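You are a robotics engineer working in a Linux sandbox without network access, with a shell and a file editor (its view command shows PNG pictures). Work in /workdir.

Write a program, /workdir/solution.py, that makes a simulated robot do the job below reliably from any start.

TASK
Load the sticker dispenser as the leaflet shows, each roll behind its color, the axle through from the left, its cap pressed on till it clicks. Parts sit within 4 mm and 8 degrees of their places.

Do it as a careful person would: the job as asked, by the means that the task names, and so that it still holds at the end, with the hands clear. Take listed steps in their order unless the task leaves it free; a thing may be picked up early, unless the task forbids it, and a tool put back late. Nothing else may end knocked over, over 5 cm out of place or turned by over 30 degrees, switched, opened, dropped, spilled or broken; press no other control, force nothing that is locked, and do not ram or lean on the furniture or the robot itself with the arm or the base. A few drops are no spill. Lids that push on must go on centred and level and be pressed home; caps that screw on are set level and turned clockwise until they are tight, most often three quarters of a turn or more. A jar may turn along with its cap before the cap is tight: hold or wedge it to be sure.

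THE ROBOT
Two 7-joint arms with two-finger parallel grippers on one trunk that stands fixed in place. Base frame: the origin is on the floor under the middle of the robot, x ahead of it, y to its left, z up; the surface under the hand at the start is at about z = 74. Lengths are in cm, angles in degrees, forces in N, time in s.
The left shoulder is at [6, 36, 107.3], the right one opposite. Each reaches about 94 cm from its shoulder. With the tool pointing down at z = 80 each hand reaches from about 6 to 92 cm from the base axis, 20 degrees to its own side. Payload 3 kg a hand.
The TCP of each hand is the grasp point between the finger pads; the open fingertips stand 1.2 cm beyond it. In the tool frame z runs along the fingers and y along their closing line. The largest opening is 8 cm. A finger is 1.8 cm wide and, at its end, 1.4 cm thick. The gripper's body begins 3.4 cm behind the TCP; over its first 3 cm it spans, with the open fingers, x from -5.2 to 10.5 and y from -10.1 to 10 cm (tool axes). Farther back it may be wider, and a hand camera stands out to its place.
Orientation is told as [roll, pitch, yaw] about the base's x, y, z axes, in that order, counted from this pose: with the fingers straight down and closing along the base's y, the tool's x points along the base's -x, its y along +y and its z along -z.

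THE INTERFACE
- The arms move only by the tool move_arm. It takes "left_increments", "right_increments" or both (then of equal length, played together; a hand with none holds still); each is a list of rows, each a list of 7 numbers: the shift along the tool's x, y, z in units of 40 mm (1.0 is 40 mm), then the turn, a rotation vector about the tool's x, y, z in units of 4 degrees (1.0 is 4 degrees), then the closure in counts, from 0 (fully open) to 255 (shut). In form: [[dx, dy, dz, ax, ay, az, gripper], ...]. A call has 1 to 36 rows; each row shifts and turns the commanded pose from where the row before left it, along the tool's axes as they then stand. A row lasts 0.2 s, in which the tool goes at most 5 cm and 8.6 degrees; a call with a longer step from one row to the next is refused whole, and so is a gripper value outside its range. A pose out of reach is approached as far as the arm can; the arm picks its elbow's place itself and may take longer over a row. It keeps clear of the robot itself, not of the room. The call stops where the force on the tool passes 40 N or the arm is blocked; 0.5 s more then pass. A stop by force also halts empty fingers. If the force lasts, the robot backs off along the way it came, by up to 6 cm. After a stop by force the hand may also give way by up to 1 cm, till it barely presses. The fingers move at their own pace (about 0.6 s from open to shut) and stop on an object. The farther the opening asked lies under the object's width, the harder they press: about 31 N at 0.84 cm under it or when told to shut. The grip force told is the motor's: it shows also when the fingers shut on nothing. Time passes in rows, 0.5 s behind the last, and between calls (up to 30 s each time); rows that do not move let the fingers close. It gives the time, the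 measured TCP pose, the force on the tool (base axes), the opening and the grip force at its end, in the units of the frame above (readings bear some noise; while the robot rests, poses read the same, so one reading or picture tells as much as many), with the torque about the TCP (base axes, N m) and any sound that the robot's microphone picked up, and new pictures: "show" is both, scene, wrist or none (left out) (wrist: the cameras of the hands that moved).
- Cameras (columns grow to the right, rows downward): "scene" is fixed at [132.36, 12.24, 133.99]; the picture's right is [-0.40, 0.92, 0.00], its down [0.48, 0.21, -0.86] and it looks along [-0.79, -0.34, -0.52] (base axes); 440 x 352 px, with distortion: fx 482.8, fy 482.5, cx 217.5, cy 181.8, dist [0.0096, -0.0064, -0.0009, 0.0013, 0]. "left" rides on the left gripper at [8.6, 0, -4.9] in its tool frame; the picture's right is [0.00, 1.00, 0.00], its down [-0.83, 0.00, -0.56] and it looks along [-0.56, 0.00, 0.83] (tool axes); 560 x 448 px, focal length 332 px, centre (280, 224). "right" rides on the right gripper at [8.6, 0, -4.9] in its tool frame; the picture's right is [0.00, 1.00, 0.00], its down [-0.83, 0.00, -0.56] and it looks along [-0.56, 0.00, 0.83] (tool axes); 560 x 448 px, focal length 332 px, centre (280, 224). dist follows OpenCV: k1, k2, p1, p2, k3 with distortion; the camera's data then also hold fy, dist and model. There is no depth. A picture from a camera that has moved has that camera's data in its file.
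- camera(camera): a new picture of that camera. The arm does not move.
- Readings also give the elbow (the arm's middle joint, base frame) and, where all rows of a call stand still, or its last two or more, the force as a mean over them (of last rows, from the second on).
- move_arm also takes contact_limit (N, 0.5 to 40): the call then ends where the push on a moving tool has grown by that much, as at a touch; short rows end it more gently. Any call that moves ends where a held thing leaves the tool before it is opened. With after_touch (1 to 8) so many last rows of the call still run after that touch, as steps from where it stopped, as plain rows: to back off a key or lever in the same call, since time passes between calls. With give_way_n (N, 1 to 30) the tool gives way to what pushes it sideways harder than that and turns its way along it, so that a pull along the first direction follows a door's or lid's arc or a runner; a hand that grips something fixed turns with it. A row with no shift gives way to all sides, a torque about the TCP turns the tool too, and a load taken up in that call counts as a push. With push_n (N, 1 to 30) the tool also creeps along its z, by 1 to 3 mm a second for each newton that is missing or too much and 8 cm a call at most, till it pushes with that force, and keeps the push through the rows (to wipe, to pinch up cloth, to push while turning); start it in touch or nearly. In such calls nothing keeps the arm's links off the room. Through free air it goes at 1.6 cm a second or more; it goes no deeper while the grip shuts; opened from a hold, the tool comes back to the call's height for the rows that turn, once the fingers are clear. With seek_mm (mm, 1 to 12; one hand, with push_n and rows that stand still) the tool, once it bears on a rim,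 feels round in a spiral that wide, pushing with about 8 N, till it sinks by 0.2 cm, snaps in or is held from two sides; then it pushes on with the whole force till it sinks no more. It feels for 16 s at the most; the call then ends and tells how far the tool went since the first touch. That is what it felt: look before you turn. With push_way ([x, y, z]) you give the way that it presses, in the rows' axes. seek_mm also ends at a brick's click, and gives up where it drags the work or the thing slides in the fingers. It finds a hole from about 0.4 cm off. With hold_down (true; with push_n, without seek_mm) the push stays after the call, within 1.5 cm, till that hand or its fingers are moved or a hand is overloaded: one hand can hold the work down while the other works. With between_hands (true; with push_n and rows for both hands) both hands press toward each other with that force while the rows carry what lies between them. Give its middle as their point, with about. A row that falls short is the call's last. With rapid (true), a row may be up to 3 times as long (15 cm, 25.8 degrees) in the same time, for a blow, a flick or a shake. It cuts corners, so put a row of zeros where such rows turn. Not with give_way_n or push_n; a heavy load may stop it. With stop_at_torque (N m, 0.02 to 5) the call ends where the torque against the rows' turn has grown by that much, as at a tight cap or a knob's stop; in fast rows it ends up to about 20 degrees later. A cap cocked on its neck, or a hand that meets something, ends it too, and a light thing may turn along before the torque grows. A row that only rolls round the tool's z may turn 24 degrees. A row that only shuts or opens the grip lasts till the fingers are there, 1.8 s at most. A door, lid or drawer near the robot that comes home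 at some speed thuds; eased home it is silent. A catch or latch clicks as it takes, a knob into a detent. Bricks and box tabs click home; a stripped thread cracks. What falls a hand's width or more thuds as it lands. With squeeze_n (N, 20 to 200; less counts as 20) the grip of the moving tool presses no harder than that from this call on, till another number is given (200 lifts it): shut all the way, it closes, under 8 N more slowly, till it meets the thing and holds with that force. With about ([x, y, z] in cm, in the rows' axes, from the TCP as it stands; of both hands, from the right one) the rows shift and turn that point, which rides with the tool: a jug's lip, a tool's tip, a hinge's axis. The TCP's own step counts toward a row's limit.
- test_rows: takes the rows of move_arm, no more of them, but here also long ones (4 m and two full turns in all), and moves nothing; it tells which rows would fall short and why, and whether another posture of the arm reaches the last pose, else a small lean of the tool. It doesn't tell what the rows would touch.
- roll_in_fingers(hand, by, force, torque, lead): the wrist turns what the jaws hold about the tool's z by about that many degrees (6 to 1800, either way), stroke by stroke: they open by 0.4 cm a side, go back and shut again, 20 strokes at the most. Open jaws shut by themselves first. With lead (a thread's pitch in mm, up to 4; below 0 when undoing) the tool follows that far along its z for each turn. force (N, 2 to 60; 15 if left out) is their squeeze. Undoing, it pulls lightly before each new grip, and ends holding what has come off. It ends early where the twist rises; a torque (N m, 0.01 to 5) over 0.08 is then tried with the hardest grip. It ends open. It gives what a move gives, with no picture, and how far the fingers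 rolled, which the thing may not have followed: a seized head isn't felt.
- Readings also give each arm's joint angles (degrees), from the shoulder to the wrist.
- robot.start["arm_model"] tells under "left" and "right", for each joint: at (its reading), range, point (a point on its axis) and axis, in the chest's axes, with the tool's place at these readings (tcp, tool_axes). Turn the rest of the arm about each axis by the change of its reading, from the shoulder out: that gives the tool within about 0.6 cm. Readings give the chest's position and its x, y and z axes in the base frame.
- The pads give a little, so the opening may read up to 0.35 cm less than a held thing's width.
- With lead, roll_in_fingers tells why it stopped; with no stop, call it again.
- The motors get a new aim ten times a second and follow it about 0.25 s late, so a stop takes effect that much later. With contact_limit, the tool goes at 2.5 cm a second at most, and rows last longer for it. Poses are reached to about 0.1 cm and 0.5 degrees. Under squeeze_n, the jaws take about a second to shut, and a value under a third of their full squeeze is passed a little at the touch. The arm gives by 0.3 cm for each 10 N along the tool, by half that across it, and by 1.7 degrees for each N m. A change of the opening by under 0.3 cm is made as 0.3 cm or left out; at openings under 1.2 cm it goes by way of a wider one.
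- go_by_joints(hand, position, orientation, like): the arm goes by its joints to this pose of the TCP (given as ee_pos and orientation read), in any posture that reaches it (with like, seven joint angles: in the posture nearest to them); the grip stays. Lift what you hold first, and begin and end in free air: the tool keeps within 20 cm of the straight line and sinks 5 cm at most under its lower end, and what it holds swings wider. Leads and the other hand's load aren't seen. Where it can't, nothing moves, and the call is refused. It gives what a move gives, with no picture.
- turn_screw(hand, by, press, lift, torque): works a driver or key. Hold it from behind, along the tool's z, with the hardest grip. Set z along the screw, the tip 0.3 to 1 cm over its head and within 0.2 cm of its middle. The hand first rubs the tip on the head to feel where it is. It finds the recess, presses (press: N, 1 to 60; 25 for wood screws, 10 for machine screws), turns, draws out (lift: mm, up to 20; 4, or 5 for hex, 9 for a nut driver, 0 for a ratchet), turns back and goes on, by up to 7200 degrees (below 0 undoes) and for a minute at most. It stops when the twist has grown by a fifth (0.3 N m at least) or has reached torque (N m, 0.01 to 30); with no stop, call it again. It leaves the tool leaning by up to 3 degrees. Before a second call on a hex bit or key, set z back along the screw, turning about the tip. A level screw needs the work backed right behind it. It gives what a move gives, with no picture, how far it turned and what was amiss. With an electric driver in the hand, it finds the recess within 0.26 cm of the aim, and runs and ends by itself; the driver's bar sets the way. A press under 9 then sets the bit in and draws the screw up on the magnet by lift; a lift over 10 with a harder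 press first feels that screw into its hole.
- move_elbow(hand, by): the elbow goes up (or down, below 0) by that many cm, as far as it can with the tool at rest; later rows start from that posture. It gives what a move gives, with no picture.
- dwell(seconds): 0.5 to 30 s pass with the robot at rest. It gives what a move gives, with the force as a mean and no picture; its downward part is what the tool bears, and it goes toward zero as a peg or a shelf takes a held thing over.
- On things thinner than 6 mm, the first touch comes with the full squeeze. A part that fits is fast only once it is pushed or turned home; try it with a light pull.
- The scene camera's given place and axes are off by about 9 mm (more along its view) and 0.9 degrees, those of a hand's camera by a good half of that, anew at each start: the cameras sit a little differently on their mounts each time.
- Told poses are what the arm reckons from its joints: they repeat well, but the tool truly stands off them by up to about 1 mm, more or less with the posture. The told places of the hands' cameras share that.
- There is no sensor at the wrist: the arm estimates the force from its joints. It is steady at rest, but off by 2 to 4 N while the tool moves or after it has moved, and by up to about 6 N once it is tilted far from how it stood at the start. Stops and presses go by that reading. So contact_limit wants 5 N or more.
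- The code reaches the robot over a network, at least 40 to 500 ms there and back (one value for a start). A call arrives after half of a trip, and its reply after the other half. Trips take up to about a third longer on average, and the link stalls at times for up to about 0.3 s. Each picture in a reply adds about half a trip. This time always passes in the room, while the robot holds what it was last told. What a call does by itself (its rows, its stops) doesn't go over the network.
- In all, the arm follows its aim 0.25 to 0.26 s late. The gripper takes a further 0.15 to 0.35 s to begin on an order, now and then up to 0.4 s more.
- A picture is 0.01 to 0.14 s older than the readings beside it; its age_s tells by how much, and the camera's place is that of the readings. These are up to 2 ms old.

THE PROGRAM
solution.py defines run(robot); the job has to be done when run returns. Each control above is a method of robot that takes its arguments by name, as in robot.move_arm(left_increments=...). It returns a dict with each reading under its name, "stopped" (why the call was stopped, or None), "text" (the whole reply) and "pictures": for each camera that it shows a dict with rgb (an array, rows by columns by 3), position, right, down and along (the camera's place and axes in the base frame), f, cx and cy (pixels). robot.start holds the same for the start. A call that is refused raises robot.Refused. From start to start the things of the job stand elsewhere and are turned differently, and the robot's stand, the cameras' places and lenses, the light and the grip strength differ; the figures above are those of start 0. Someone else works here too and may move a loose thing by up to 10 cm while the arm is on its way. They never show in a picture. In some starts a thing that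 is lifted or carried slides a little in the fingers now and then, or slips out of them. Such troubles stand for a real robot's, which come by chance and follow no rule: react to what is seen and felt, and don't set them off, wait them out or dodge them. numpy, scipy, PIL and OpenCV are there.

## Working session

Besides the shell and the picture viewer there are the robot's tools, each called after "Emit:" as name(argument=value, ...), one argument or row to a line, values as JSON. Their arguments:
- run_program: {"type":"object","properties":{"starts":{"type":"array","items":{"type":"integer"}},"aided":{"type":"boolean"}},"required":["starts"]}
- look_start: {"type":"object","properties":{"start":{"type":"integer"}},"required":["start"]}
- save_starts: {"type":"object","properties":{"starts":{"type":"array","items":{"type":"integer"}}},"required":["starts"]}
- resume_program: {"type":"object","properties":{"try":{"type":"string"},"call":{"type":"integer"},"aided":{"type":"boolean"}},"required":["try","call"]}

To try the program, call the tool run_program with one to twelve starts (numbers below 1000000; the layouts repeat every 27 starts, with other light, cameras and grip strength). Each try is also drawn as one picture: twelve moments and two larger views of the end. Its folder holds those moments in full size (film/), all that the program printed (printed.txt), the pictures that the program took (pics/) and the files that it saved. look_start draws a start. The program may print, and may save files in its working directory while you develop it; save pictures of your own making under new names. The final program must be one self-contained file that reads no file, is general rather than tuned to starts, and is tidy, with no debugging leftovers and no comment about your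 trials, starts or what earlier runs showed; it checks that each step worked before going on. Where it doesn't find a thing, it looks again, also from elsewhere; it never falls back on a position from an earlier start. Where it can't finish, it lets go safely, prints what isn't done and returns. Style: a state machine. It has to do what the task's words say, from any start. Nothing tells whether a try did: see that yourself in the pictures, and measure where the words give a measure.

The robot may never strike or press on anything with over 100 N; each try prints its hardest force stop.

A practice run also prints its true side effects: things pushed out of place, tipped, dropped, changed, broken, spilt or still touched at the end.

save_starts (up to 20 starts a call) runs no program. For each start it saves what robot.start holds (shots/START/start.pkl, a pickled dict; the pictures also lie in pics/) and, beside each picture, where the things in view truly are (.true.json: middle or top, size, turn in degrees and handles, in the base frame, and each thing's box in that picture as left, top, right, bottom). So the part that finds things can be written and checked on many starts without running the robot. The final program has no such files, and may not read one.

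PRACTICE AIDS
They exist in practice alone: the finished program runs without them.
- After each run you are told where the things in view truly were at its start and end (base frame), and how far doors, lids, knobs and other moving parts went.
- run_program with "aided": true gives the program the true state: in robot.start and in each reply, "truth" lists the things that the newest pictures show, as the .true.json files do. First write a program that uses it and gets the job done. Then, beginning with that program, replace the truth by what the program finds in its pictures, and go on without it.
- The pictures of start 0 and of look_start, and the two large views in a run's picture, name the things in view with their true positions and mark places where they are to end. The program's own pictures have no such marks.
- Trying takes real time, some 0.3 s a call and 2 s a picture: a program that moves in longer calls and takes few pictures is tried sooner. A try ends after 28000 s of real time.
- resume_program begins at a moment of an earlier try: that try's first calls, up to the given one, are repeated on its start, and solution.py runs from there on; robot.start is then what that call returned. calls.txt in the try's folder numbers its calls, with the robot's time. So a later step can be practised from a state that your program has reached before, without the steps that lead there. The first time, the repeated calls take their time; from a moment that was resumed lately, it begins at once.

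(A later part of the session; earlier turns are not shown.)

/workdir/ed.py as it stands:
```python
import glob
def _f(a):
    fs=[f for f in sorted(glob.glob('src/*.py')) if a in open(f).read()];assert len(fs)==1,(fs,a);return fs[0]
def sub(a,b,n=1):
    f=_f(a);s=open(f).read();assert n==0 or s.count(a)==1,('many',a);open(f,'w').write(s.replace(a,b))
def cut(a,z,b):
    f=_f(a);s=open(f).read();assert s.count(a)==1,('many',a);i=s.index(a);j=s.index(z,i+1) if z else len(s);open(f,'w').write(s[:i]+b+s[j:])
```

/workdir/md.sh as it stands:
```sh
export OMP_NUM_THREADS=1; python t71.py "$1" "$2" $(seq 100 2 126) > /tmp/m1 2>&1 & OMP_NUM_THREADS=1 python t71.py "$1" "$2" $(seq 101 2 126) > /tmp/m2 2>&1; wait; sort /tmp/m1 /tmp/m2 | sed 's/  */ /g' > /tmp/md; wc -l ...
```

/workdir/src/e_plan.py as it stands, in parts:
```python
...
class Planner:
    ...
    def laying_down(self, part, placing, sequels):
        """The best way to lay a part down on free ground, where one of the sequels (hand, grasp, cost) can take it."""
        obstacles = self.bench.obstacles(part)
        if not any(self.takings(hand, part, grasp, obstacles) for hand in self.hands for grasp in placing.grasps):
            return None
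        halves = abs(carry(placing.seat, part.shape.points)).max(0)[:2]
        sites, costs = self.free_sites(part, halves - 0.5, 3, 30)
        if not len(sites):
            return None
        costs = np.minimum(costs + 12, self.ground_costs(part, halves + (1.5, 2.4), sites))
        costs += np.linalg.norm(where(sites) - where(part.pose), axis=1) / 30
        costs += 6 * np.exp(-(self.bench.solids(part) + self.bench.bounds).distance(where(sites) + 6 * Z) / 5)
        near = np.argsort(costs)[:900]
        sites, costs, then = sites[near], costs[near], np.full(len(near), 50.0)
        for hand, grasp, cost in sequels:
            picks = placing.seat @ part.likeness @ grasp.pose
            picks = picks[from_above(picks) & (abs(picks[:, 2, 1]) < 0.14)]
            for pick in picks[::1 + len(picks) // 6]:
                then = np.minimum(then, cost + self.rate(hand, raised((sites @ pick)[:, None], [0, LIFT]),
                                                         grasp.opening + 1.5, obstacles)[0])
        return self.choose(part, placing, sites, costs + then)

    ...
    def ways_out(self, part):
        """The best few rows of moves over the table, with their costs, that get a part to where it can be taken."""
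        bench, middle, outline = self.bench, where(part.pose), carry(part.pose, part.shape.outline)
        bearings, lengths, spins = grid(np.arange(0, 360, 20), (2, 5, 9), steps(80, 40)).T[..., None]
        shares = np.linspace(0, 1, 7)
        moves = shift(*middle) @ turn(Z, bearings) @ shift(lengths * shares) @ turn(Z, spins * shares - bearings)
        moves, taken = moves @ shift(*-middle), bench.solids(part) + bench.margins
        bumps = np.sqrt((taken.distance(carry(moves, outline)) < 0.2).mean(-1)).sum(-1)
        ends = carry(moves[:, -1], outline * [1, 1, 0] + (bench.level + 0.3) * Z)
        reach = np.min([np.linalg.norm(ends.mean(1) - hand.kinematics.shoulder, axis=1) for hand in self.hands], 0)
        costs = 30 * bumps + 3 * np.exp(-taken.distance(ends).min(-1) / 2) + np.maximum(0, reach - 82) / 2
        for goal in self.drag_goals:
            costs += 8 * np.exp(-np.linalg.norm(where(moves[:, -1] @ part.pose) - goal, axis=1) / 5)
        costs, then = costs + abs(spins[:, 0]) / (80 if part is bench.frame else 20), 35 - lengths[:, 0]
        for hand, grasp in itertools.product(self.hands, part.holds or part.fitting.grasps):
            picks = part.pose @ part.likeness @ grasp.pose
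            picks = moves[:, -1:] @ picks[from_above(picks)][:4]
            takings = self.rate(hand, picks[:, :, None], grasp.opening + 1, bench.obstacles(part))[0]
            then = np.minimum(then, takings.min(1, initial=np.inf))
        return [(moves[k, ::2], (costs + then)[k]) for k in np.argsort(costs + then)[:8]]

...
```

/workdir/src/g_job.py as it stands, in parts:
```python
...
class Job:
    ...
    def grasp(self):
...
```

```bash
cd /workdir && cat > q.py <<'E'
from ed import *
sub('''            picks = placing.seat @ part.likeness @ grasp.pose
''','''            picks = placing.seat @ part.likeness[:, None] @ grasp.offsets @ grasp.pose
''')
sub('''            picks = part.pose @ part.likeness @ grasp.pose
            picks = moves''','''            picks = part.pose @ part.likeness @ grasp.pose
            picks = moves''')
E
python q.py; time sh md.sh "axle" "[0,1,2,3]"; grep -E "FAIL| n([6-9]|[0-9][0-9]) |x[3-9]" /tmp/md | cut -c1-300
```

```text
108
51
50
axle 100 2 FAIL 3s n2 arm16.1app drop[54. -2. 75.]|CRASH ~^^ File "src/g_job.py", line 194, in plan self.choice, self.setbacks = planner.turning(part), self.setbacks + 1 ~~~~~~~~~~~~~~~^^^^^^ File "src/e_plan.py", line 288, in turning return placing and self.laying_down(part, placing, sequels) ~~~~~
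axle 101 0 FAIL 3s n2 arm10.9app drop[55. 5. 75.]|CRASH ~^^ File "src/g_job.py", line 194, in plan self.choice, self.setbacks = planner.turning(part), self.setbacks + 1 ~~~~~~~~~~~~~~~^^^^^^ File "src/e_plan.py", line 288, in turning return placing and self.laying_down(part, placing, sequels) ~~~~~~
axle 101 1 FAIL 3s n2 arm10.9app drop[ 63. -33. 75.]|CRASH ~^^ File "src/g_job.py", line 194, in plan self.choice, self.setbacks = planner.turning(part), self.setbacks + 1 ~~~~~~~~~~~~~~~^^^^^^ File "src/e_plan.py", line 288, in turning return placing and self.laying_down(part, placing, sequels) ~~~
axle 101 2 FAIL 3s n2 arm10.9app drop[ 61. -25. 75.]|CRASH ~^^ File "src/g_job.py", line 194, in plan self.choice, self.setbacks = planner.turning(part), self.setbacks + 1 ~~~~~~~~~~~~~~~^^^^^^ File "src/e_plan.py", line 288, in turning return placing and self.laying_down(part, placing, sequels) ~~~
axle 102 0 FAIL 8s n3 arm16.0car drop[ 72. -29. 75.]|DRAG|CRASH ~^^ File "src/g_job.py", line 194, in plan self.choice, self.setbacks = planner.turning(part), self.setbacks + 1 ~~~~~~~~~~~~~~~^^^^^^ File "src/e_plan.py", line 288, in turning return placing and self.laying_down(part, placing, sequels
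axle 102 1 FAIL 3s n2 arm16.0car drop[67. 2. 75.]|CRASH ~^^ File "src/g_job.py", line 194, in plan self.choice, self.setbacks = planner.turning(part), self.setbacks + 1 ~~~~~~~~~~~~~~~^^^^^^ File "src/e_plan.py", line 288, in turning return placing and self.laying_down(part, placing, sequels) ~~~~~~
axle 103 1 FAIL 3s n2 arm12.5app drop[ 53. -11. 75.]|CRASH ~^^ File "src/g_job.py", line 194, in plan self.choice, self.setbacks = planner.turning(part), self.setbacks + 1 ~~~~~~~~~~~~~~~^^^^^^ File "src/e_plan.py", line 288, in turning return placing and self.laying_down(part, placing, sequels) ~~~
axle 104 2 FAIL 9s n3 arm16.2app drop[ 62. -14. 75.]|DRAG|CRASH ~^^ File "src/g_job.py", line 194, in plan self.choice, self.setbacks = planner.turning(part), self.setbacks + 1 ~~~~~~~~~~~~~~~^^^^^^ File "src/e_plan.py", line 288, in turning return placing and self.laying_down(part, placing, sequels
axle 104 3 FAIL 3s n2 arm16.2car drop[ 65. -12. 75.]|CRASH ~^^ File "src/g_job.py", line 194, in plan self.choice, self.setbacks = planner.turning(part), self.setbacks + 1 ~~~~~~~~~~~~~~~^^^^^^ File "src/e_plan.py", line 288, in turning return placing and self.laying_down(part, placing, sequels) ~~~
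axle 105 1 FAIL 8s n3 arm12.3app drop[ 51. -18. 75.]|DRAG|CRASH ~^^ File "src/g_job.py", line 194, in plan self.choice, self.setbacks = planner.turning(part), self.setbacks + 1 ~~~~~~~~~~~~~~~^^^^^^ File "src/e_plan.py", line 288, in turning return placing and self.laying_down(part, placing, sequels
axle 105 2 FAIL 3s n2 arm12.3app drop[ 65. -31. 75.]|CRASH ~^^ File "src/g_job.py", line 194, in plan self.choice, self.setbacks = planner.turning(part), self.setbacks + 1 ~~~~~~~~~~~~~~~^^^^^^ File "src/e_plan.py", line 288, in turning return placing and self.laying_down(part, placing, sequels) ~~~
axle 105 3 FAIL 8s n3 arm12.3app drop[ 66. -20. 75.]|DRAG|CRASH ~^^ File "src/g_job.py", line 194, in plan self.choice, self.setbacks = planner.turning(part), self.setbacks + 1 ~~~~~~~~~~~~~~~^^^^^^ File "src/e_plan.py", line 288, in turning return placing and self.laying_down(part, placing, sequels
axle 106 1 FAIL 3s n2 arm17.0app drop[59. 10. 75.]|CRASH ~^^ File "src/g_job.py", line 194, in plan self.choice, self.setbacks = planner.turning(part), self.setbacks + 1 ~~~~~~~~~~~~~~~^^^^^^ File "src/e_plan.py", line 288, in turning return placing and self.laying_down(part, placing, sequels) ~~~~~
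axle 107 0 FAIL 8s n3 arm18.3sea drop[68. 13. 75.]|DRAG|CRASH ~^^ File "src/g_job.py", line 194, in plan self.choice, self.setbacks = planner.turning(part), self.setbacks + 1 ~~~~~~~~~~~~~~~^^^^^^ File "src/e_plan.py", line 288, in turning return placing and self.laying_down(part, placing, sequels) 
axle 107 1 FAIL 3s n2 arm22.5sea drop[81. 3. 75.]|CRASH ~^^ File "src/g_job.py", line 194, in plan self.choice, self.setbacks = planner.turning(part), self.setbacks + 1 ~~~~~~~~~~~~~~~^^^^^^ File "src/e_plan.py", line 288, in turning return placing and self.laying_down(part, placing, sequels) ~~~~~~
axle 108 2 FAIL 3s n2 arm13.9app drop[67. -7. 75.]|CRASH ~^^ File "src/g_job.py", line 194, in plan self.choice, self.setbacks = planner.turning(part), self.setbacks + 1 ~~~~~~~~~~~~~~~^^^^^^ File "src/e_plan.py", line 288, in turning return placing and self.laying_down(part, placing, sequels) ~~~~~
axle 110 0 FAIL 9s n3 arm14.6car drop[ 64. -31. 75.]|DRAG|CRASH ~^^ File "src/g_job.py", line 194, in plan self.choice, self.setbacks = planner.turning(part), self.setbacks + 1 ~~~~~~~~~~~~~~~^^^^^^ File "src/e_plan.py", line 288, in turning return placing and self.laying_down(part, placing, sequels
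axle 110 2 FAIL 51s n2 arm14.6car drop[ 58. -30. 75.]|!DRAG: there is no way to take the axlex9
axle 110 3 FAIL 3s n2 arm14.7car drop[ 63. -22. 75.]|CRASH ~^^ File "src/g_job.py", line 194, in plan self.choice, self.setbacks = planner.turning(part), self.setbacks + 1 ~~~~~~~~~~~~~~~^^^^^^ File "src/e_plan.py", line 288, in turning return placing and self.laying_down(part, placing, sequels) ~~~
axle 111 0 FAIL 3s n2 arm14.1app drop[ 66. -21. 75.]|CRASH ~^^ File "src/g_job.py", line 194, in plan self.choice, self.setbacks = planner.turning(part), self.setbacks + 1 ~~~~~~~~~~~~~~~^^^^^^ File "src/e_plan.py", line 288, in turning return placing and self.laying_down(part, placing, sequels) ~~~
axle 111 2 FAIL 9s n3 arm14.1app drop[ 68. -24. 75.]|DRAG|CRASH ~^^ File "src/g_job.py", line 194, in plan self.choice, self.setbacks = planner.turning(part), self.setbacks + 1 ~~~~~~~~~~~~~~~^^^^^^ File "src/e_plan.py", line 288, in turning return placing and self.laying_down(part, placing, sequels
axle 111 3 FAIL 9s n3 arm14.1app drop[ 52. -30. 75.]|DRAG|CRASH ~^^ File "src/g_job.py", line 194, in plan self.choice, self.setbacks = planner.turning(part), self.setbacks + 1 ~~~~~~~~~~~~~~~^^^^^^ File "src/e_plan.py", line 288, in turning return placing and self.laying_down(part, placing, sequels
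axle 112 0 FAIL 3s n2 arm10.1app drop[51. -2. 75.]|CRASH ~^^ File "src/g_job.py", line 194, in plan self.choice, self.setbacks = planner.turning(part), self.setbacks + 1 ~~~~~~~~~~~~~~~^^^^^^ File "src/e_plan.py", line 288, in turning return placing and self.laying_down(part, placing, sequels) ~~~~~
axle 113 0 FAIL 3s n2 arm17.1app drop[32. 8. 75.]|CRASH ~^^ File "src/g_job.py", line 194, in plan self.choice, self.setbacks = planner.turning(part), self.setbacks + 1 ~~~~~~~~~~~~~~~^^^^^^ File "src/e_plan.py", line 288, in turning return placing and self.laying_down(part, placing, sequels) ~~~~~~
axle 114 2 FAIL 3s n2 arm12.1app drop[ 61. -16. 75.]|CRASH ~^^ File "src/g_job.py", line 194, in plan self.choice, self.setbacks = planner.turning(part), self.setbacks + 1 ~~~~~~~~~~~~~~~^^^^^^ File "src/e_plan.py", line 288, in turning return placing and self.laying_down(part, placing, sequels) ~~~
axle 114 3 FAIL 3s n2 arm12.1app drop[ 53. -12. 75.]|CRASH ~^^ File "src/g_job.py", line 194, in plan self.choice, self.setbacks = planner.turning(part), self.setbacks + 1 ~~~~~~~~~~~~~~~^^^^^^ File "src/e_plan.py", line 288, in turning return placing and self.laying_down(part, placing, sequels) ~~~
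axle 115 1 FAIL 3s n2 arm14.3car drop[ 66. -21. 75.]|CRASH ~^^ File "src/g_job.py", line 194, in plan self.choice, self.setbacks = planner.turning(part), self.setbacks + 1 ~~~~~~~~~~~~~~~^^^^^^ File "src/e_plan.py", line 288, in turning return placing and self.laying_down(part, placing, sequels) ~~~
axle 115 3 FAIL 9s n3 arm10.7sea drop[ 40. -24. 75.]|DRAG|CRASH ~^^ File "src/g_job.py", line 194, in plan self.choice, self.setbacks = planner.turning(part), self.setbacks + 1 ~~~~~~~~~~~~~~~^^^^^^ File "src/e_plan.py", line 288, in turning return placing and self.laying_down(part, placing, sequels
axle 118 0 FAIL 3s n2 arm19.0car drop[46. -2. 75.]|CRASH ~^^ File "src/g_job.py", line 194, in plan self.choice, self.setbacks = planner.turning(part), self.setbacks + 1 ~~~~~~~~~~~~~~~^^^^^^ File "src/e_plan.py", line 288, in turning return placing and self.laying_down(part, placing, sequels) ~~~~~
axle 118 1 FAIL 3s n2 arm19.1car drop[80. -8. 75.]|CRASH ~^^ File "src/g_job.py", line 194, in plan self.choice, self.setbacks = planner.turning(part), self.setbacks + 1 ~~~~~~~~~~~~~~~^^^^^^ File "src/e_plan.py", line 288, in turning return placing and self.laying_down(part, placing, sequels) ~~~~~
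axle 119 0 FAIL 8s n3 arm19.1app drop[76. -9. 75.]|DRAG|CRASH ~^^ File "src/g_job.py", line 194, in plan self.choice, self.setbacks = planner.turning(part), self.setbacks + 1 ~~~~~~~~~~~~~~~^^^^^^ File "src/e_plan.py", line 288, in turning return placing and self.laying_down(part, placing, sequels) 
axle 119 1 FAIL 8s n3 arm19.1app drop[76. -5. 75.]|DRAG|CRASH ~^^ File "src/g_job.py", line 194, in plan self.choice, self.setbacks = planner.turning(part), self.setbacks + 1 ~~~~~~~~~~~~~~~^^^^^^ File "src/e_plan.py", line 288, in turning return placing and self.laying_down(part, placing, sequels) 
axle 119 2 FAIL 3s n2 arm19.1app drop[ 76. -11. 75.]|CRASH ~^^ File "src/g_job.py", line 194, in plan self.choice, self.setbacks = planner.turning(part), self.setbacks + 1 ~~~~~~~~~~~~~~~^^^^^^ File "src/e_plan.py", line 288, in turning return placing and self.laying_down(part, placing, sequels) ~~~
axle 120 1 FAIL 3s n2 arm16.3app drop[ 62. -13. 75.]|CRASH ~^^ File "src/g_job.py", line 194, in plan self.choice, self.setbacks = planner.turning(part), self.setbacks + 1 ~~~~~~~~~~~~~~~^^^^^^ File "src/e_plan.py", line 288, in turning return placing and self.laying_down(part, placing, sequels) ~~~
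axle 120 3 FAIL 3s n2 arm16.3app drop[ 67. -14. 75.]|CRASH ~^^ File "src/g_job.py", line 194, in plan self.choice, self.setbacks = planner.turning(part), self.setbacks + 1 ~~~~~~~~~~~~~~~^^^^^^ File "src/e_plan.py", line 288, in turning return placing and self.laying_down(part, placing, sequels) ~~~
axle 121 3 FAIL 9s n3 arm16.5car drop[ 48. -19. 75.]|DRAG|CRASH ~^^ File "src/g_job.py", line 194, in plan self.choice, self.setbacks = planner.turning(part), self.setbacks + 1 ~~~~~~~~~~~~~~~^^^^^^ File "src/e_plan.py", line 288, in turning return placing and self.laying_down(part, placing, sequels
axle 122 0 FAIL 3s n2 arm15.3car drop[53. -5. 75.]|CRASH ~^^ File "src/g_job.py", line 194, in plan self.choice, self.setbacks = planner.turning(part), self.setbacks + 1 ~~~~~~~~~~~~~~~^^^^^^ File "src/e_plan.py", line 288, in turning return placing and self.laying_down(part, placing, sequels) ~~~~~
axle 122 1 FAIL 9s n3 arm15.3car drop[ 62. -16. 75.]|DRAG|CRASH ~^^ File "src/g_job.py", line 194, in plan self.choice, self.setbacks = planner.turning(part), self.setbacks + 1 ~~~~~~~~~~~~~~~^^^^^^ File "src/e_plan.py", line 288, in turning return placing and self.laying_down(part, placing, sequels
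axle 122 2 FAIL 3s n2 arm15.3car drop[48. -4. 75.]|CRASH ~^^ File "src/g_job.py", line 194, in plan self.choice, self.setbacks = planner.turning(part), self.setbacks + 1 ~~~~~~~~~~~~~~~^^^^^^ File "src/e_plan.py", line 288, in turning return placing and self.laying_down(part, placing, sequels) ~~~~~
axle 122 3 FAIL 3s n2 arm15.3car drop[50. -6. 75.]|CRASH ~^^ File "src/g_job.py", line 194, in plan self.choice, self.setbacks = planner.turning(part), self.setbacks + 1 ~~~~~~~~~~~~~~~^^^^^^ File "src/e_plan.py", line 288, in turning return placing and self.laying_down(part, placing, sequels) ~~~~~
axle 123 0 FAIL 9s n3 arm14.3car drop[ 55. -14. 75.]|DRAG|CRASH ~^^ File "src/g_job.py", line 194, in plan self.choice, self.setbacks = planner.turning(part), self.setbacks + 1 ~~~~~~~~~~~~~~~^^^^^^ File "src/e_plan.py", line 288, in turning return placing and self.laying_down(part, placing, sequels
axle 123 1 FAIL 3s n2 arm14.3car drop[ 64. -11. 75.]|CRASH ~^^ File "src/g_job.py", line 194, in plan self.choice, self.setbacks = planner.turning(part), self.setbacks + 1 ~~~~~~~~~~~~~~~^^^^^^ File "src/e_plan.py", line 288, in turning return placing and self.laying_down(part, placing, sequels) ~~~
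axle 123 3 FAIL 9s n3 arm14.2car drop[ 62. -21. 75.]|DRAG|CRASH ~^^ File "src/g_job.py", line 194, in plan self.choice, self.setbacks = planner.turning(part), self.setbacks + 1 ~~~~~~~~~~~~~~~^^^^^^ File "src/e_plan.py", line 288, in turning return placing and self.laying_down(part, placing, sequels
axle 124 0 FAIL 3s n2 arm15.9app drop[ 68. -10. 75.]|CRASH ~^^ File "src/g_job.py", line 194, in plan self.choice, self.setbacks = planner.turning(part), self.setbacks + 1 ~~~~~~~~~~~~~~~^^^^^^ File "src/e_plan.py", line 288, in turning return placing and self.laying_down(part, placing, sequels) ~~~
axle 124 2 FAIL 9s n3 arm15.9app drop[64. -9. 75.]|DRAG|CRASH ~^^ File "src/g_job.py", line 194, in plan self.choice, self.setbacks = planner.turning(part), self.setbacks + 1 ~~~~~~~~~~~~~~~^^^^^^ File "src/e_plan.py", line 288, in turning return placing and self.laying_down(part, placing, sequels) 
axle 124 3 FAIL 3s n2 arm15.9app drop[51. -6. 75.]|CRASH ~^^ File "src/g_job.py", line 194, in plan self.choice, self.setbacks = planner.turning(part), self.setbacks + 1 ~~~~~~~~~~~~~~~^^^^^^ File "src/e_plan.py", line 288, in turning return placing and self.laying_down(part, placing, sequels) ~~~~~
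axle 125 1 FAIL 3s n2 arm18.2car drop[70. -4. 75.]|CRASH ~^^ File "src/g_job.py", line 194, in plan self.choice, self.setbacks = planner.turning(part), self.setbacks + 1 ~~~~~~~~~~~~~~~^^^^^^ File "src/e_plan.py", line 288, in turning return placing and self.laying_down(part, placing, sequels) ~~~~~
axle 125 2 FAIL 3s n2 arm18.2car drop[40. 2. 75.]|CRASH ~^^ File "src/g_job.py", line 194, in plan self.choice, self.setbacks = planner.turning(part), self.setbacks + 1 ~~~~~~~~~~~~~~~^^^^^^ File "src/e_plan.py", line 288, in turning return placing and self.laying_down(part, placing, sequels) ~~~~~~
axle 125 3 FAIL 3s n2 arm18.2car drop[58. 3. 75.]|CRASH ~^^ File "src/g_job.py", line 194, in plan self.choice, self.setbacks = planner.turning(part), self.setbacks + 1 ~~~~~~~~~~~~~~~^^^^^^ File "src/e_plan.py", line 288, in turning return placing and self.laying_down(part, placing, sequels) ~~~~~~
axle 126 0 FAIL 3s n2 arm18.2sea drop[55. 11. 75.]|CRASH ~^^ File "src/g_job.py", line 194, in plan self.choice, self.setbacks = planner.turning(part), self.setbacks + 1 ~~~~~~~~~~~~~~~^^^^^^ File "src/e_plan.py", line 288, in turning return placing and self.laying_down(part, placing, sequels) ~~~~~
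axle 126 1 FAIL 3s n2 arm20.5app drop[57. -5. 75.]|CRASH ~^^ File "src/g_job.py", line 194, in plan self.choice, self.setbacks = planner.turning(part), self.setbacks + 1 ~~~~~~~~~~~~~~~^^^^^^ File "src/e_plan.py", line 288, in turning return placing and self.laying_down(part, placing, sequels) ~~~~~
real	4m2.979s
user	7m28.605s
sys	0m5.577s
```

```bash
cd /workdir && ls && wc -l src/*.py && cat src/e_plan.py
```

```text
ba.py
cal1.pkl
chk.py
dv.py
ed.py
f2.py
f3.py
fitdim.py
fn.sh
frame0.pkl
frame1.pkl
hand.py
kin.py
lay.py
lg.sh
mc.sh
md.sh
mk.sh
mn.py
mock.py
old
pads.pkl
par.sh
pics
q.py
q2.py
rc.py
rect.py
rp.py
runs
shots
solution.py
src
start0
sv.py
svall.sh
t1.py
t10.py
t11.py
t11.sh
t12.py
t13.py
t14.py
t15.py
t16.py
t17.py
t18.py
t19.py
t2.py
t20.py
t21.py
t22.py
t23.py
t24.py
t25.py
t26.py
t27.py
t28.py
t29.py
t3.py
t30.py
t31.py
t32.py
t33.py
t34.py
t35.py
t36.py
t37.py
t38.py
t39.py
t4.py
t40.py
t41.py
t42.py
t43.py
t44.py
t45.py
t46.py
t47.py
t48.py
t49.py
t5.py
t50.py
t51.py
t52.py
t53.py
t54.py
t55.py
t56.py
t57.py
t58.py
t59.py
t6.py
t60.py
t61.py
t62.py
t63.py
t64.py
t65.py
t66.py
t67.py
t68.py
t69.py
t7.py
t70.py
t71.py
t72.py
t8.py
t9.py
tr.py
v
vs.py
   162 src/a_geom.py
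   242 src/b_shapes.py
   299 src/c_vision.py
   386 src/d_bench.py
   381 src/e_plan.py
   115 src/f_hand.py
   448 src/g_job.py
   105 src/z_dev.py
  2138 total


HOVER, LIFT = 9, 12
SHOULDER_UP = (0, 16, 0, 0, 0, 0, 0)
EASY = np.array([(-140, -75, -140, 48, -140, 18, -185), (140, 75, 140, 155, 140, 150, 95)])
# The dispenser's half sizes, the finer steps by which its site is sought, and how far off it may come to stand.
FOOT = (7.5, 5.5)
NEARBY = (shift(*grid(steps(1, 0.5), steps(1, 0.5)).T)[:, None] @ turn(Z, steps(5, 5))).reshape(-1, 4, 4)
SLOP = (shift(*grid(span(0.5), span(0.5)).T)[:, None] @ turn(Z, span(1.2))).reshape(-1, 4, 4)


@dataclasses.dataclass
class Choice:
    """A part's trip. hold is the tool's pose in the part's axes, origin the part's pose as it was taken."""

    part: Part
    placing: Placing
    site: np.ndarray
    hand: object
    grasp: Grasp
    hold: np.ndarray
    backing: int
    origin: np.ndarray = None
    tries: int = 0

    @property
    def pick(self):
        return self.part.pose @ self.hold


def gripper_balls(opening):
    """Balls (x, y, z, radius) in the tool's axes that enclose the gripper with some room to spare."""
    def across(*offsets):
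        return np.outer((-1, 1), opening / 2 + np.array(offsets)).ravel()
    return np.vstack([grid(span(0.85), across(0.05, 1.32), [1.1], [0.15]), grid([0], across(0.7), [0.2], [0.9]),
                      grid([0], across(1.5), [-2.3], [1.3]), grid(span(1.4), steps(9.6, 2.4), [-3.9], [1.1]),
                      grid([0], steps(8, 4), [-8.5], [3.2]), grid([0], [0], (-14, -20, -26), [5.8]),
                      [(-3.6, 0, -6.3, 2.9), (5, 0, -7, 2.8), (9.2, 0, -6.6, 3.4)]])


def arm_balls(hand, joints, opening):
    """The middles and radii of balls that enclose a gripper, its load and its forearm."""
    tool, points, axes = hand.kinematics.forward(joints)
    balls = gripper_balls(opening)
    if hand.load:
        balls = np.r_[balls, np.insert(carry(hand.load.pose, hand.load.shape.outline[::6]), 3, 0.8, 1)]
    forearm = np.linspace(points[..., 3, :], points[..., 5, :], 6, axis=-2)
    housing = forearm[..., 3:, :] + 8.5 * hand.kinematics.mirror * axes[..., 5:6, :]
    return (np.concatenate([carry(tool, balls[:, :3]), forearm, housing], -2),
            np.r_[balls[:, 3], 8.5, 8.5, 8.5, 6.5, 5, 7, 5.5, 4.2, 5.6])


def arm_solids(hand):
    """Stubby rods that roughly fill an arm as it stands."""
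    middles, radii = arm_balls(hand, hand.joints, hand.gap)
    return Solids(shift(*middles.T), np.outer(radii, (0.7, 0.85, 0.85)), radii > 0)[radii > 2.5]


def clearance(obstacles, middles, radii):
    return (obstacles.distance(middles) - radii).min(-1)


def tightness(room):
    """The cost of having so little room."""
    return np.where(room > 0, np.maximum(0, 1 - room / 1.5) ** 2, np.inf)


def strain(hand, joints):
    """The cost of a posture: it grows toward the joints' limits."""
    cost = ((np.maximum(0, np.maximum(EASY[0] - joints, joints - EASY[1])) / 10) ** 2).sum(-1)
    allowed = ((joints > hand.kinematics.low + 4) & (joints < hand.kinematics.high - 4)).all(-1)
    return np.where(allowed, cost, np.inf)


def from_above(tools):
    return (tools[..., 2, 2] < -0.3) & (abs(tools[..., 2, 1]) < 0.4)


def drawn_up(tools, height):
    """Tool poses higher up, from which the jaws come down without moving along their closing line."""
    return raised(tools, height) @ shift(0, -np.multiply(height, tools[..., 2, 1]))


def outlook(eye, target, yaw):
    """The tool pose that sets the camera at the eye, looking at the target."""
    x, y, z = turn(Z, -yaw)[:3, :3] @ np.subtract(target, eye)
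    camera = shift(*eye) @ turn(Z, yaw) @ turn(X, np.degrees(np.arctan2(y, -z)))
    camera = camera @ turn(Y, -np.degrees(np.arctan2(x, np.hypot(y, z)))) @ FINGERS_DOWN @ turn(Z, 90)
    return camera @ inverse(MOUNT)


class Planner:
    """Chooses where the dispenser stands, which hand takes a part and how, and the ways through the air."""

    def __init__(self, bench, hands):
        self.bench, self.hands, self.tried = bench, hands, collections.Counter()
        self.drag_goals = []

    def other(self, hand):
        return self.hands[hand is self.hands[0]]

    def staleness(self, *means):
        """The cost of trying yet again what has been tried more than once."""
        return 2 * max(0, self.tried[means] - 1)

    def parked(self, hand):
        return block(span(12), span(11), (-4, 50)).at(shift(*where(hand.park)))

    def rate(self, hand, poses, opening, obstacles):
        """The cost of a hand's passing through rows of poses (the last but two axes), and its balls there."""
        joints = hand.kinematics.solve(poses)
        costs = strain(hand, joints).max(-1)
        middles, radii = arm_balls(hand, np.nan_to_num(joints), opening)
        able = np.isfinite(costs)
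        costs[able] += tightness(clearance(obstacles, middles[able], radii).min(-1))
        return costs, middles, radii

    def backings(self, hand, backing, sites, obstacles, middles, radii):
        """The cost and the number of the best way to back the work at each site, beside the other hand's balls."""
        poses, solve = sites[:, None, None] @ backing.ways, hand.kinematics.solve
        costs, own, own_radii = self.rate(hand, poses, backing.opening, obstacles)
        able = np.nonzero(np.isfinite(costs))
        own, others = own[able], middles[able[0]][:, -3::2, None, radii > 2.5]

        def room(balls):
            gaps = np.linalg.norm(balls[:, None, own_radii > 2.5, None] - others, axis=-1) - radii[radii > 2.5]
            return (gaps.min(-1) - own_radii[own_radii > 2.5]).min((1, 2))

        coming = arm_balls(hand, 0.75 * solve(poses[able][:, 0]) + 0.25 * solve(hand.park), backing.opening)[0]
        costs[able] += tightness(np.minimum(room(own[:, 0]), room(own[:, -1]))) + np.clip(-1 - room(coming), 0, 4)
        costs += [self.staleness(id(backing), k) for k in range(len(backing.ways))]
        return costs.min(1), costs.argmin(1)

    def puttings(self, hand, placing, grasp, sites, obstacles):
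        """The cost of a placing at each site, and the number of the way by which the other hand backs it."""
        helper, poses = self.other(hand), sites[:, None] @ placing.way @ placing.seat @ grasp.pose
        costs, middles, radii = self.rate(hand, poses, placing.play, obstacles + self.parked(helper))
        backings, able = np.zeros(len(sites), int), np.isfinite(costs)
        if placing.backing:
            more, backings[able] = self.backings(helper, placing.backing, sites[able], obstacles, middles[able], radii)
            costs[able] += more
        return costs + grasp.cost, backings

    def takings(self, hand, part, grasp, obstacles):
        """The poses from above that give a grasp of a part, each with its cost and the arm's balls."""
        picks = part.pose @ part.likeness[:, None] @ grasp.offsets @ grasp.pose
        offsets, picks = np.nonzero(from_above(picks))[1], picks[from_above(picks)]
        costs, middles, radii = self.rate(hand, drawn_up(picks[:, None], [0, LIFT / 4, LIFT]), grasp.opening,
                                          obstacles + self.parked(self.other(hand)))
        costs += 10 * abs(picks[:, 2, 1]) + (offsets > 0)
        return [(picks[k], costs[k], middles[k, 0], radii) for k in np.flatnonzero(np.isfinite(costs))]

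    def choose(self, part, placing, sites, extra=0):
        """The best way to take a part to one of the sites, which may have extra costs; None if there is none."""
        bench, options = self.bench, [(np.inf, None)]
        beside = bench.obstacles(part, bench.frame) if placing is part.fitting else bench.obstacles(part)
        for hand, grasp in itertools.product(self.hands, placing.grasps):
            takings = self.takings(hand, part, grasp, bench.obstacles(part))
            if takings:
                costs, backings = self.puttings(hand, placing, grasp, sites, beside)
                costs += extra + self.staleness(hand, id(grasp))
                k = costs.argmin()
                options += [(costs[k] + cost + np.sum(np.divide(apart(hand.pose, pick), (100, 300))),
                             Choice(part, placing, sites[k], hand, grasp, inverse(part.pose) @ pick, backings[k]))
                            for pick, cost, _, _ in takings]
        choice = min(options, key=FIRST)[1]
        if choice:
            self.tried[choice.hand, id(choice.grasp)] += 1
        return choice

    def ease(self, part, sites):
        """The least cost of fitting a part, in its turn, for the dispenser at each of the sites.

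        A part that cannot be taken as it lies counts as one that will be laid down anew.
        """
        bench, never = self.bench, np.full(len(sites), np.inf)
        built = bench.in_order[:bench.in_order.index(part)]
        dispenser = sum((other.shape.solids.at(other.fitting.seat) for other in built), Solids())
        obstacles = bench.obstacles(part, *built)

        def taking(hand, grasp):
            return np.min([never] + [cost + tightness(clearance(dispenser, carry(inverse(sites), middles), radii))
                                     for _, cost, middles, radii in self.takings(hand, part, grasp, obstacles)], 0)

        turns = itertools.product(self.hands, part.turnings[0].grasps if part is bench.cap else ())
        turned, least = np.min([never] + [taking(hand, grasp) for hand, grasp in turns], 0), never
        means = list(itertools.product(self.hands, part.fitting.grasps))
        takings = np.minimum(turned, [taking(hand, grasp) for hand, grasp in means])
        if np.isinf(takings).all() and part is not bench.frame:
            takings[:] = 10
        for (hand, grasp), costs in zip(means, takings):
            able = np.isfinite(costs)
            costs[able] += self.puttings(hand, part.fitting, grasp, sites[able], obstacles)[0]
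            least = np.minimum(least, costs)
        return least

    def ground_costs(self, part, halves, sites):
        """The costs of sites for free ground of the given half sizes. The front edge is shunned."""
        bench = self.bench
        ground = carry(sites, grid(*(np.linspace(*span(half), 5) for half in halves), [0.5]))
        room = (bench.solids(part) + bench.margins).distance(ground).min(-1)
        return tightness((room - 1.2) / 2) + 3 * np.exp(-bench.margins[:1].distance(ground).min(-1) / 4)

    def free_sites(self, part, halves, step, yaws):
        """Poses on the table with free ground of the given half sizes, and their costs."""
        bench = self.bench
        spots = grid(np.arange(36, 80, step), steps(32, step), [bench.level])
        spots = spots[(bench.solids(part) + bench.margins).distance(spots) > min(halves)]
        sites = (shift(*spots.T)[:, None] @ turn(Z, np.arange(0, 360, yaws))).reshape(-1, 4, 4)
        costs = self.ground_costs(part, halves, sites)
        return sites[np.isfinite(costs)], costs[np.isfinite(costs)]

    def shortlist(self, sites, count):
        """So many of the sites for the dispenser as suit the hardest steps best."""
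        bench, frame = self.bench, self.bench.frame
        costs = self.ground_costs(frame, FOOT, sites)
        for part, kept in ((bench.axle, 400), (bench.cap, 150), (frame, count)):
            costs = costs + self.ease(part, sites)
            best = np.argsort(costs)[:kept]
            sites, costs = sites[best], costs[best]
        return sites

    def site(self):
        """The place for the dispenser where all parts are easiest to put in; where it stands if that will do."""
        bench, frame = self.bench, self.bench.frame
        sites = self.shortlist(self.free_sites(frame, FOOT, 2, 15)[0], 30)
        sites = np.r_[sites, self.shortlist((sites[:8, None] @ NEARBY).reshape(-1, 4, 4), 30)]
        costs = self.ground_costs(frame, FOOT, sites) + self.ease(frame, sites)
        if within(frame.pose, bench.on_table(where(frame.pose), heading(frame.pose)), 0.3, 2):
            sites, costs = np.r_[[frame.pose], sites], np.r_[-3, costs]
        for part in bench.parts:
            more = self.ease(part, (sites[:, None] @ SLOP).reshape(-1, 4, 4))
            costs += np.minimum(more * (2 if part.fitting.backing else 1), 200).reshape(-1, len(SLOP)).mean(1)
        self.cost = costs.min()
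        return sites[costs.argmin()] if costs.min() < 200 else None

    def laying_down(self, part, placing, sequels):
        """The best way to lay a part down on free ground, where one of the sequels (hand, grasp, cost) can take it."""
        obstacles = self.bench.obstacles(part)
        if not any(self.takings(hand, part, grasp, obstacles) for hand in self.hands for grasp in placing.grasps):
            return None
        halves = abs(carry(placing.seat, part.shape.points)).max(0)[:2]
        sites, costs = self.free_sites(part, halves - 0.5, 3, 30)
        if not len(sites):
            return None
        costs = np.minimum(costs + 12, self.ground_costs(part, halves + (1.5, 2.4), sites))
        costs += np.linalg.norm(where(sites) - where(part.pose), axis=1) / 30
        costs += 6 * np.exp(-(self.bench.solids(part) + self.bench.bounds).distance(where(sites) + 6 * Z) / 5)
        near = np.argsort(costs)[:900]
        sites, costs, then = sites[near], costs[near], np.full(len(near), 50.0)
        for hand, grasp, cost in sequels:
            picks = placing.seat @ part.likeness[:, None] @ grasp.offsets @ grasp.pose
            picks = picks[from_above(picks) & (abs(picks[:, 2, 1]) < 0.14)]
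            for pick in picks[::1 + len(picks) // 6]:
                then = np.minimum(then, cost + self.rate(hand, raised((sites @ pick)[:, None], [0, LIFT]),
                                                         grasp.opening + 1.5, obstacles)[0])
        return self.choose(part, placing, sites, costs + then)

    def as_it_lies(self, part):
        """A placing that takes a part by its easiest hold and sets it down in the same attitude, or None."""
        obstacles = self.bench.obstacles(part)
        takings = [(cost + grasp.cost, pick, grasp) for hand in self.hands for grasp in part.holds
                   for pick, cost, _, _ in self.takings(hand, part, grasp, obstacles)]
        if not takings:
            return None
        _, pick, grasp = min(takings, key=FIRST)
        squared = turn(Z, 90 - heading(pick @ turn(Z, 90))) @ pick
        seat, balls = attitude(squared @ inverse(grasp.pose)), gripper_balls(grasp.opening)
        lowest = min(carry(seat, part.shape.points)[:, 2].min(),
                     (carry(seat @ grasp.pose, balls[:, :3])[:, 2] - balls[:, 3]).min())
        return laying([grasp], raised(seat, -lowest), grasp.opening)

    def sequels(self, part):
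        """The hands and grasps, with their costs, by which a part can be put into the dispenser where it stands."""
        site, obstacles = self.bench.frame.pose, self.bench.obstacles(part, self.bench.frame)
        return [(hand, grasp, cost) for hand, grasp in itertools.product(self.hands, part.fitting.grasps)
                for cost in self.puttings(hand, part.fitting, grasp, site[None], obstacles)[0] if np.isfinite(cost)]

    def turning(self, part):
        """The best way to lay down a part that cannot be fitted from where and how it lies."""
        sequels = self.sequels(part)
        for placing in part.turnings:
            choice = self.laying_down(part, placing, sequels)
            if choice:
                return choice
            sequels += [(hand, grasp, 10) for hand in self.hands for grasp in placing.grasps]
        placing = self.as_it_lies(part)
        return placing and self.laying_down(part, placing, sequels)

    def ways_out(self, part):
        """The best few rows of moves over the table, with their costs, that get a part to where it can be taken."""
        bench, middle, outline = self.bench, where(part.pose), carry(part.pose, part.shape.outline)
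        bearings, lengths, spins = grid(np.arange(0, 360, 20), (2, 5, 9), steps(80, 40)).T[..., None]
        shares = np.linspace(0, 1, 7)
        moves = shift(*middle) @ turn(Z, bearings) @ shift(lengths * shares) @ turn(Z, spins * shares - bearings)
        moves, taken = moves @ shift(*-middle), bench.solids(part) + bench.margins
        bumps = np.sqrt((taken.distance(carry(moves, outline)) < 0.2).mean(-1)).sum(-1)
        ends = carry(moves[:, -1], outline * [1, 1, 0] + (bench.level + 0.3) * Z)
        reach = np.min([np.linalg.norm(ends.mean(1) - hand.kinematics.shoulder, axis=1) for hand in self.hands], 0)
        costs = 30 * bumps + 3 * np.exp(-taken.distance(ends).min(-1) / 2) + np.maximum(0, reach - 82) / 2
        for goal in self.drag_goals:
            costs += 8 * np.exp(-np.linalg.norm(where(moves[:, -1] @ part.pose) - goal, axis=1) / 5)
        costs, then = costs + abs(spins[:, 0]) / (80 if part is bench.frame else 20), 35 - lengths[:, 0]
        for hand, grasp in itertools.product(self.hands, part.holds or part.fitting.grasps):
            picks = part.pose @ part.likeness @ grasp.pose
            picks = moves[:, -1:] @ picks[from_above(picks)][:4]
            takings = self.rate(hand, picks[:, :, None], grasp.opening + 1, bench.obstacles(part))[0]
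            then = np.minimum(then, takings.min(1, initial=np.inf))
        return [(moves[k, ::2], (costs + then)[k]) for k in np.argsort(costs + then)[:8]]

    def dragging(self, part):
        """A hand and the poses through which it can drag a part: in, if it is nearly in, else out. Or None."""
        bench, middle, outline = self.bench, where(part.pose), carry(part.pose, part.shape.outline)
        ways, options = [], [(np.inf, middle, None)]
        if part is bench.frame:
            starts = part.pose @ BY_WALL
        else:
            spots = np.r_[[middle], middle + 0.6 * (outline - middle)[::len(outline) // 12]]
            turns = grid(np.arange(0, 360, 30), (0, -28, 28)).T
            starts = (shift(*spots.T)[:, None] @ pointing(0, 0, 0.5, *turns) @ shift(0, 0, -1.2)).reshape(-1, 4, 4)
            if part.is_at(bench.way_in(part)) and not self.staleness(part):
                ways = [(way(0 * Z, 1.6 * (where(bench.way_in(part)[-1]) - middle) * [1, 1, 0]), 0)]
                self.tried[part,] += 1
        for hand, (moves, cost) in itertools.product(self.hands, ways or self.ways_out(part)):
            poses = np.r_[way(HOVER * Z), moves] @ starts[:, None]
            costs = self.rate(hand, poses, 0, bench.obstacles(part) + self.parked(self.other(hand)))[0]
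            costs += np.linalg.norm(where(starts) - middle, axis=1) / 2 + 60 * (1 + starts[:, 2, 2]) + 2 * cost
            costs += 10 * np.maximum(0, (starts[:, :3, 2] * unit(where(poses[:, -1]) - where(starts))).sum(1))
            options.append((costs.min(), where(moves[-1] @ part.pose), (hand, *poses[costs.argmin(), 1:])))
        _, goal, best = min(options, key=FIRST)
        self.drag_goals.append(goal)
        return best

    def vantages(self, point):
        """A few hands and poses that give pictures of the table round a point from different sides."""
        target = np.array([*point[:2], self.bench.level])
        slants, yaws = grid((0, 1, 2), np.arange(0, 360, 22.5)).T
        poses = np.array([outlook(target + turn(Z, yaw)[:3, :3] @ (-15 - 7 * slant, 0, 29 - 2 * slant), target, yaw)
                          for slant, yaw in zip(slants, yaws)])
        costs = np.array([self.rate(hand, poses[:, None], 8, self.bench.obstacles() + self.parked(self.other(hand)))[0]
                          for hand in self.hands]) + 4 * slants
        chosen = []
        while len(chosen) < 4 and np.isfinite(costs.min()):
            side, k = np.unravel_index(costs.argmin(), costs.shape)
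            chosen.append((side, k))
            costs += 20 * tightness((abs((yaws - yaws[k] + 180) % 360 - 180) - 30) / 40)
        return [(self.hands[side], poses[k]) for side, k in sorted(chosen)]

    def lookout(self, hand, tool):
        """The tool's pose, set more upright if it leans so far that its camera would miss what lies under it."""
        if -0.45 < tool[2, 0] < 0.75:
            return tool
        rises, tilts, yaws = grid((0, 5), (0, 25 * np.sign(tool[2, 0])), (0, -30, 30, 180)).T
        poses = raised(pointing(*where(tool), heading(tool @ turn(Z, 90)) - 90 + yaws, tilts), rises)
        costs = self.rate(hand, poses[:, None], 8, self.bench.obstacles())[0] + abs(yaws) / 90 + rises / 5
        return poses[costs.argmin()] if np.isfinite(costs.min()) else tool

    def routes(self, hand, goal):
        """Yields lists of (pose, joints) by which a hand can swing to the goal through free air, the shortest first."""
        things, forward = self.bench.obstacles(), hand.kinematics.forward
        everything = things + arm_solids(self.other(hand))
        postures = np.array([hand.joints, np.nan_to_num(hand.kinematics.solve(goal))])
        halfway = shift(*(where(hand.pose) + where(goal)) / 2) @ attitude(forward(postures.mean(0))[0])
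        firsts, lasts = ([[], [raised(pose, 10)], [raised(pose, 22)], [forward(joints - SHOULDER_UP)[0]]]
                         for pose, joints in zip((hand.pose, goal), postures))
        lists = [[*first, *middle, *last, goal] for first in firsts for last in lasts
                 for middle in ([], [raised(halfway, 5)], [raised(halfway, 18)], [hand.park])]
        demands = (1.5, everything), (0.2, everything), (0.2, things)
        for (berth, obstacles), poses in itertools.product(demands, sorted(lists, key=len)):
            stops = hand.kinematics.solve(np.array(poses))
            if not np.isfinite(strain(hand, stops)).all():
                continue
            path = np.linspace(np.r_[[hand.joints], stops[:-1]], stops, 24)
            tips = where(forward(path)[0])
            astray = np.linalg.norm(tips - np.linspace(tips[0], tips[-1], 24), axis=-1).max()
            sunk = (np.minimum(tips[0, :, 2], tips[-1, :, 2]) - tips[..., 2]).max()
            middles, radii = arm_balls(hand, path, hand.gap)
            room = obstacles.distance(middles) - radii
            at_ends = np.minimum(room[0, 0], np.maximum(room[-1, -1], -radii / 4))
            if astray < 18 and sunk < 4 and (room > np.minimum(at_ends - 0.2, berth)).all():
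                yield list(zip(poses, stops))
```

```bash
cd /workdir && cat t71.py md.sh mk.sh ed.py; timeout 500 python t71.py axle "[1]" 102 2>&1 | tail -20 | cut -c1-200
```

```text
from mock import *
import mock
ORDER=['frame','left plate','right plate','green roll','yellow roll','red roll','axle','cap','guide bar',None]
def dropper(name):
    def event(R,state):
        job=R.job;B=job.bench;rng=R.rng
        if state=='carry' and job.choice.part.name==name and not hasattr(R,'moved'):
            c=job.choice;p=c.part;h=c.hand.side
            ks={'plate':[2],'roll':[1,2,2],'axle':[1],'cap':[0,1,1],'bar':[0],'frame':[0]}[name.split()[-1]]
            for _ in range(3000):
                t=rng.random();spot=where(c.origin)*(1-t)+t*where(c.site)+rng.normal(size=3)*7
                P=B.on_table(spot,rng.uniform(0,360))@p.rests[rng.choice(ks)]@rng.choice(p.lookalikes)@rng.choice(p.likeness)
                pts=carry(P,np.r_[p.shape.outline,p.shape.outline*.5])
                if B.solids(p).distance(pts).min()>.05 and B.margins.distance(pts*[1,1,0]).min()>0: break
            R.true[p]=R.moved=P;del R.held[h];R.gap[h]=0;R.out.clear();R.out.append('drop%s'%(where(P).round(0)))
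            raise Setback('dropped')
    return event
if __name__=='__main__':
  for name in sys.argv[1].split(','):
    for i in map(int,sys.argv[3:]):
        for seed in eval(sys.argv[2]):
            t=time.time();R=trial(i,seed+100*ORDER.index(name),dropper(name),os.environ.get('V'),None if name=='frame' else ORDER[ORDER.index(name)+1])
            o=[x for x in R.out if not x.startswith(('The disp','Not in','!CARRY: dropped'))]
            o=[k+('x%d'%n if n>1 else '') for k,n in ((k,len(list(g))) for k,g in itertools.groupby(o))]
            builtins.print(name,i,seed,'ok' if R.ok else 'FAIL','%.0fs'%(time.time()-t),'n%d'%len(o),'arm%.1f%s'%(R.minarm,R.minwhere[:3]),*R.hits[:3],'|'.join(o[:int(os.environ.get('N',9))]+[x.replace('\n',' ') for x in o[9:] if 'CRASH' in x]).replace('\n',' '),flush=True)
export OMP_NUM_THREADS=1; python t71.py "$1" "$2" $(seq 100 2 126) > /tmp/m1 2>&1 & OMP_NUM_THREADS=1 python t71.py "$1" "$2" $(seq 101 2 126) > /tmp/m2 2>&1; wait; sort /tmp/m1 /tmp/m2 | sed 's/  */ /g' > /tmp/md; wc -l < /tmp/md; grep -c FAIL /tmp/md; grep -c CRASH /tmp/md
cd /workdir
cat src/a_geom.py src/b_shapes.py src/c_vision.py src/d_bench.py src/e_plan.py src/f_hand.py src/g_job.py > solution.py
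if [ "$1" = final ]; then sed -i '/self\.dbg/d; /self\.cost = /d' solution.py; else cat src/z_dev.py >> solution.py; fi
python -c "import ast;ast.parse(open('solution.py').read())"
import glob
def _f(a):
    fs=[f for f in sorted(glob.glob('src/*.py')) if a in open(f).read()];assert len(fs)==1,(fs,a);return fs[0]
def sub(a,b,n=1):
    f=_f(a);s=open(f).read();assert n==0 or s.count(a)==1,('many',a);open(f,'w').write(s.replace(a,b))
def cut(a,z,b):
    f=_f(a);s=open(f).read();assert s.count(a)==1,('many',a);i=s.index(a);j=s.index(z,i+1) if z else len(s);open(f,'w').write(s[:i]+b+s[j:])
axle 102 1 FAIL 3s n2 arm16.0car drop[67.  2. 75.]|CRASH                   ~^^   File "src/g_job.py", line 194, in plan     self.choice, self.setbacks = planner.turning(part), self.setbacks + 1       
```

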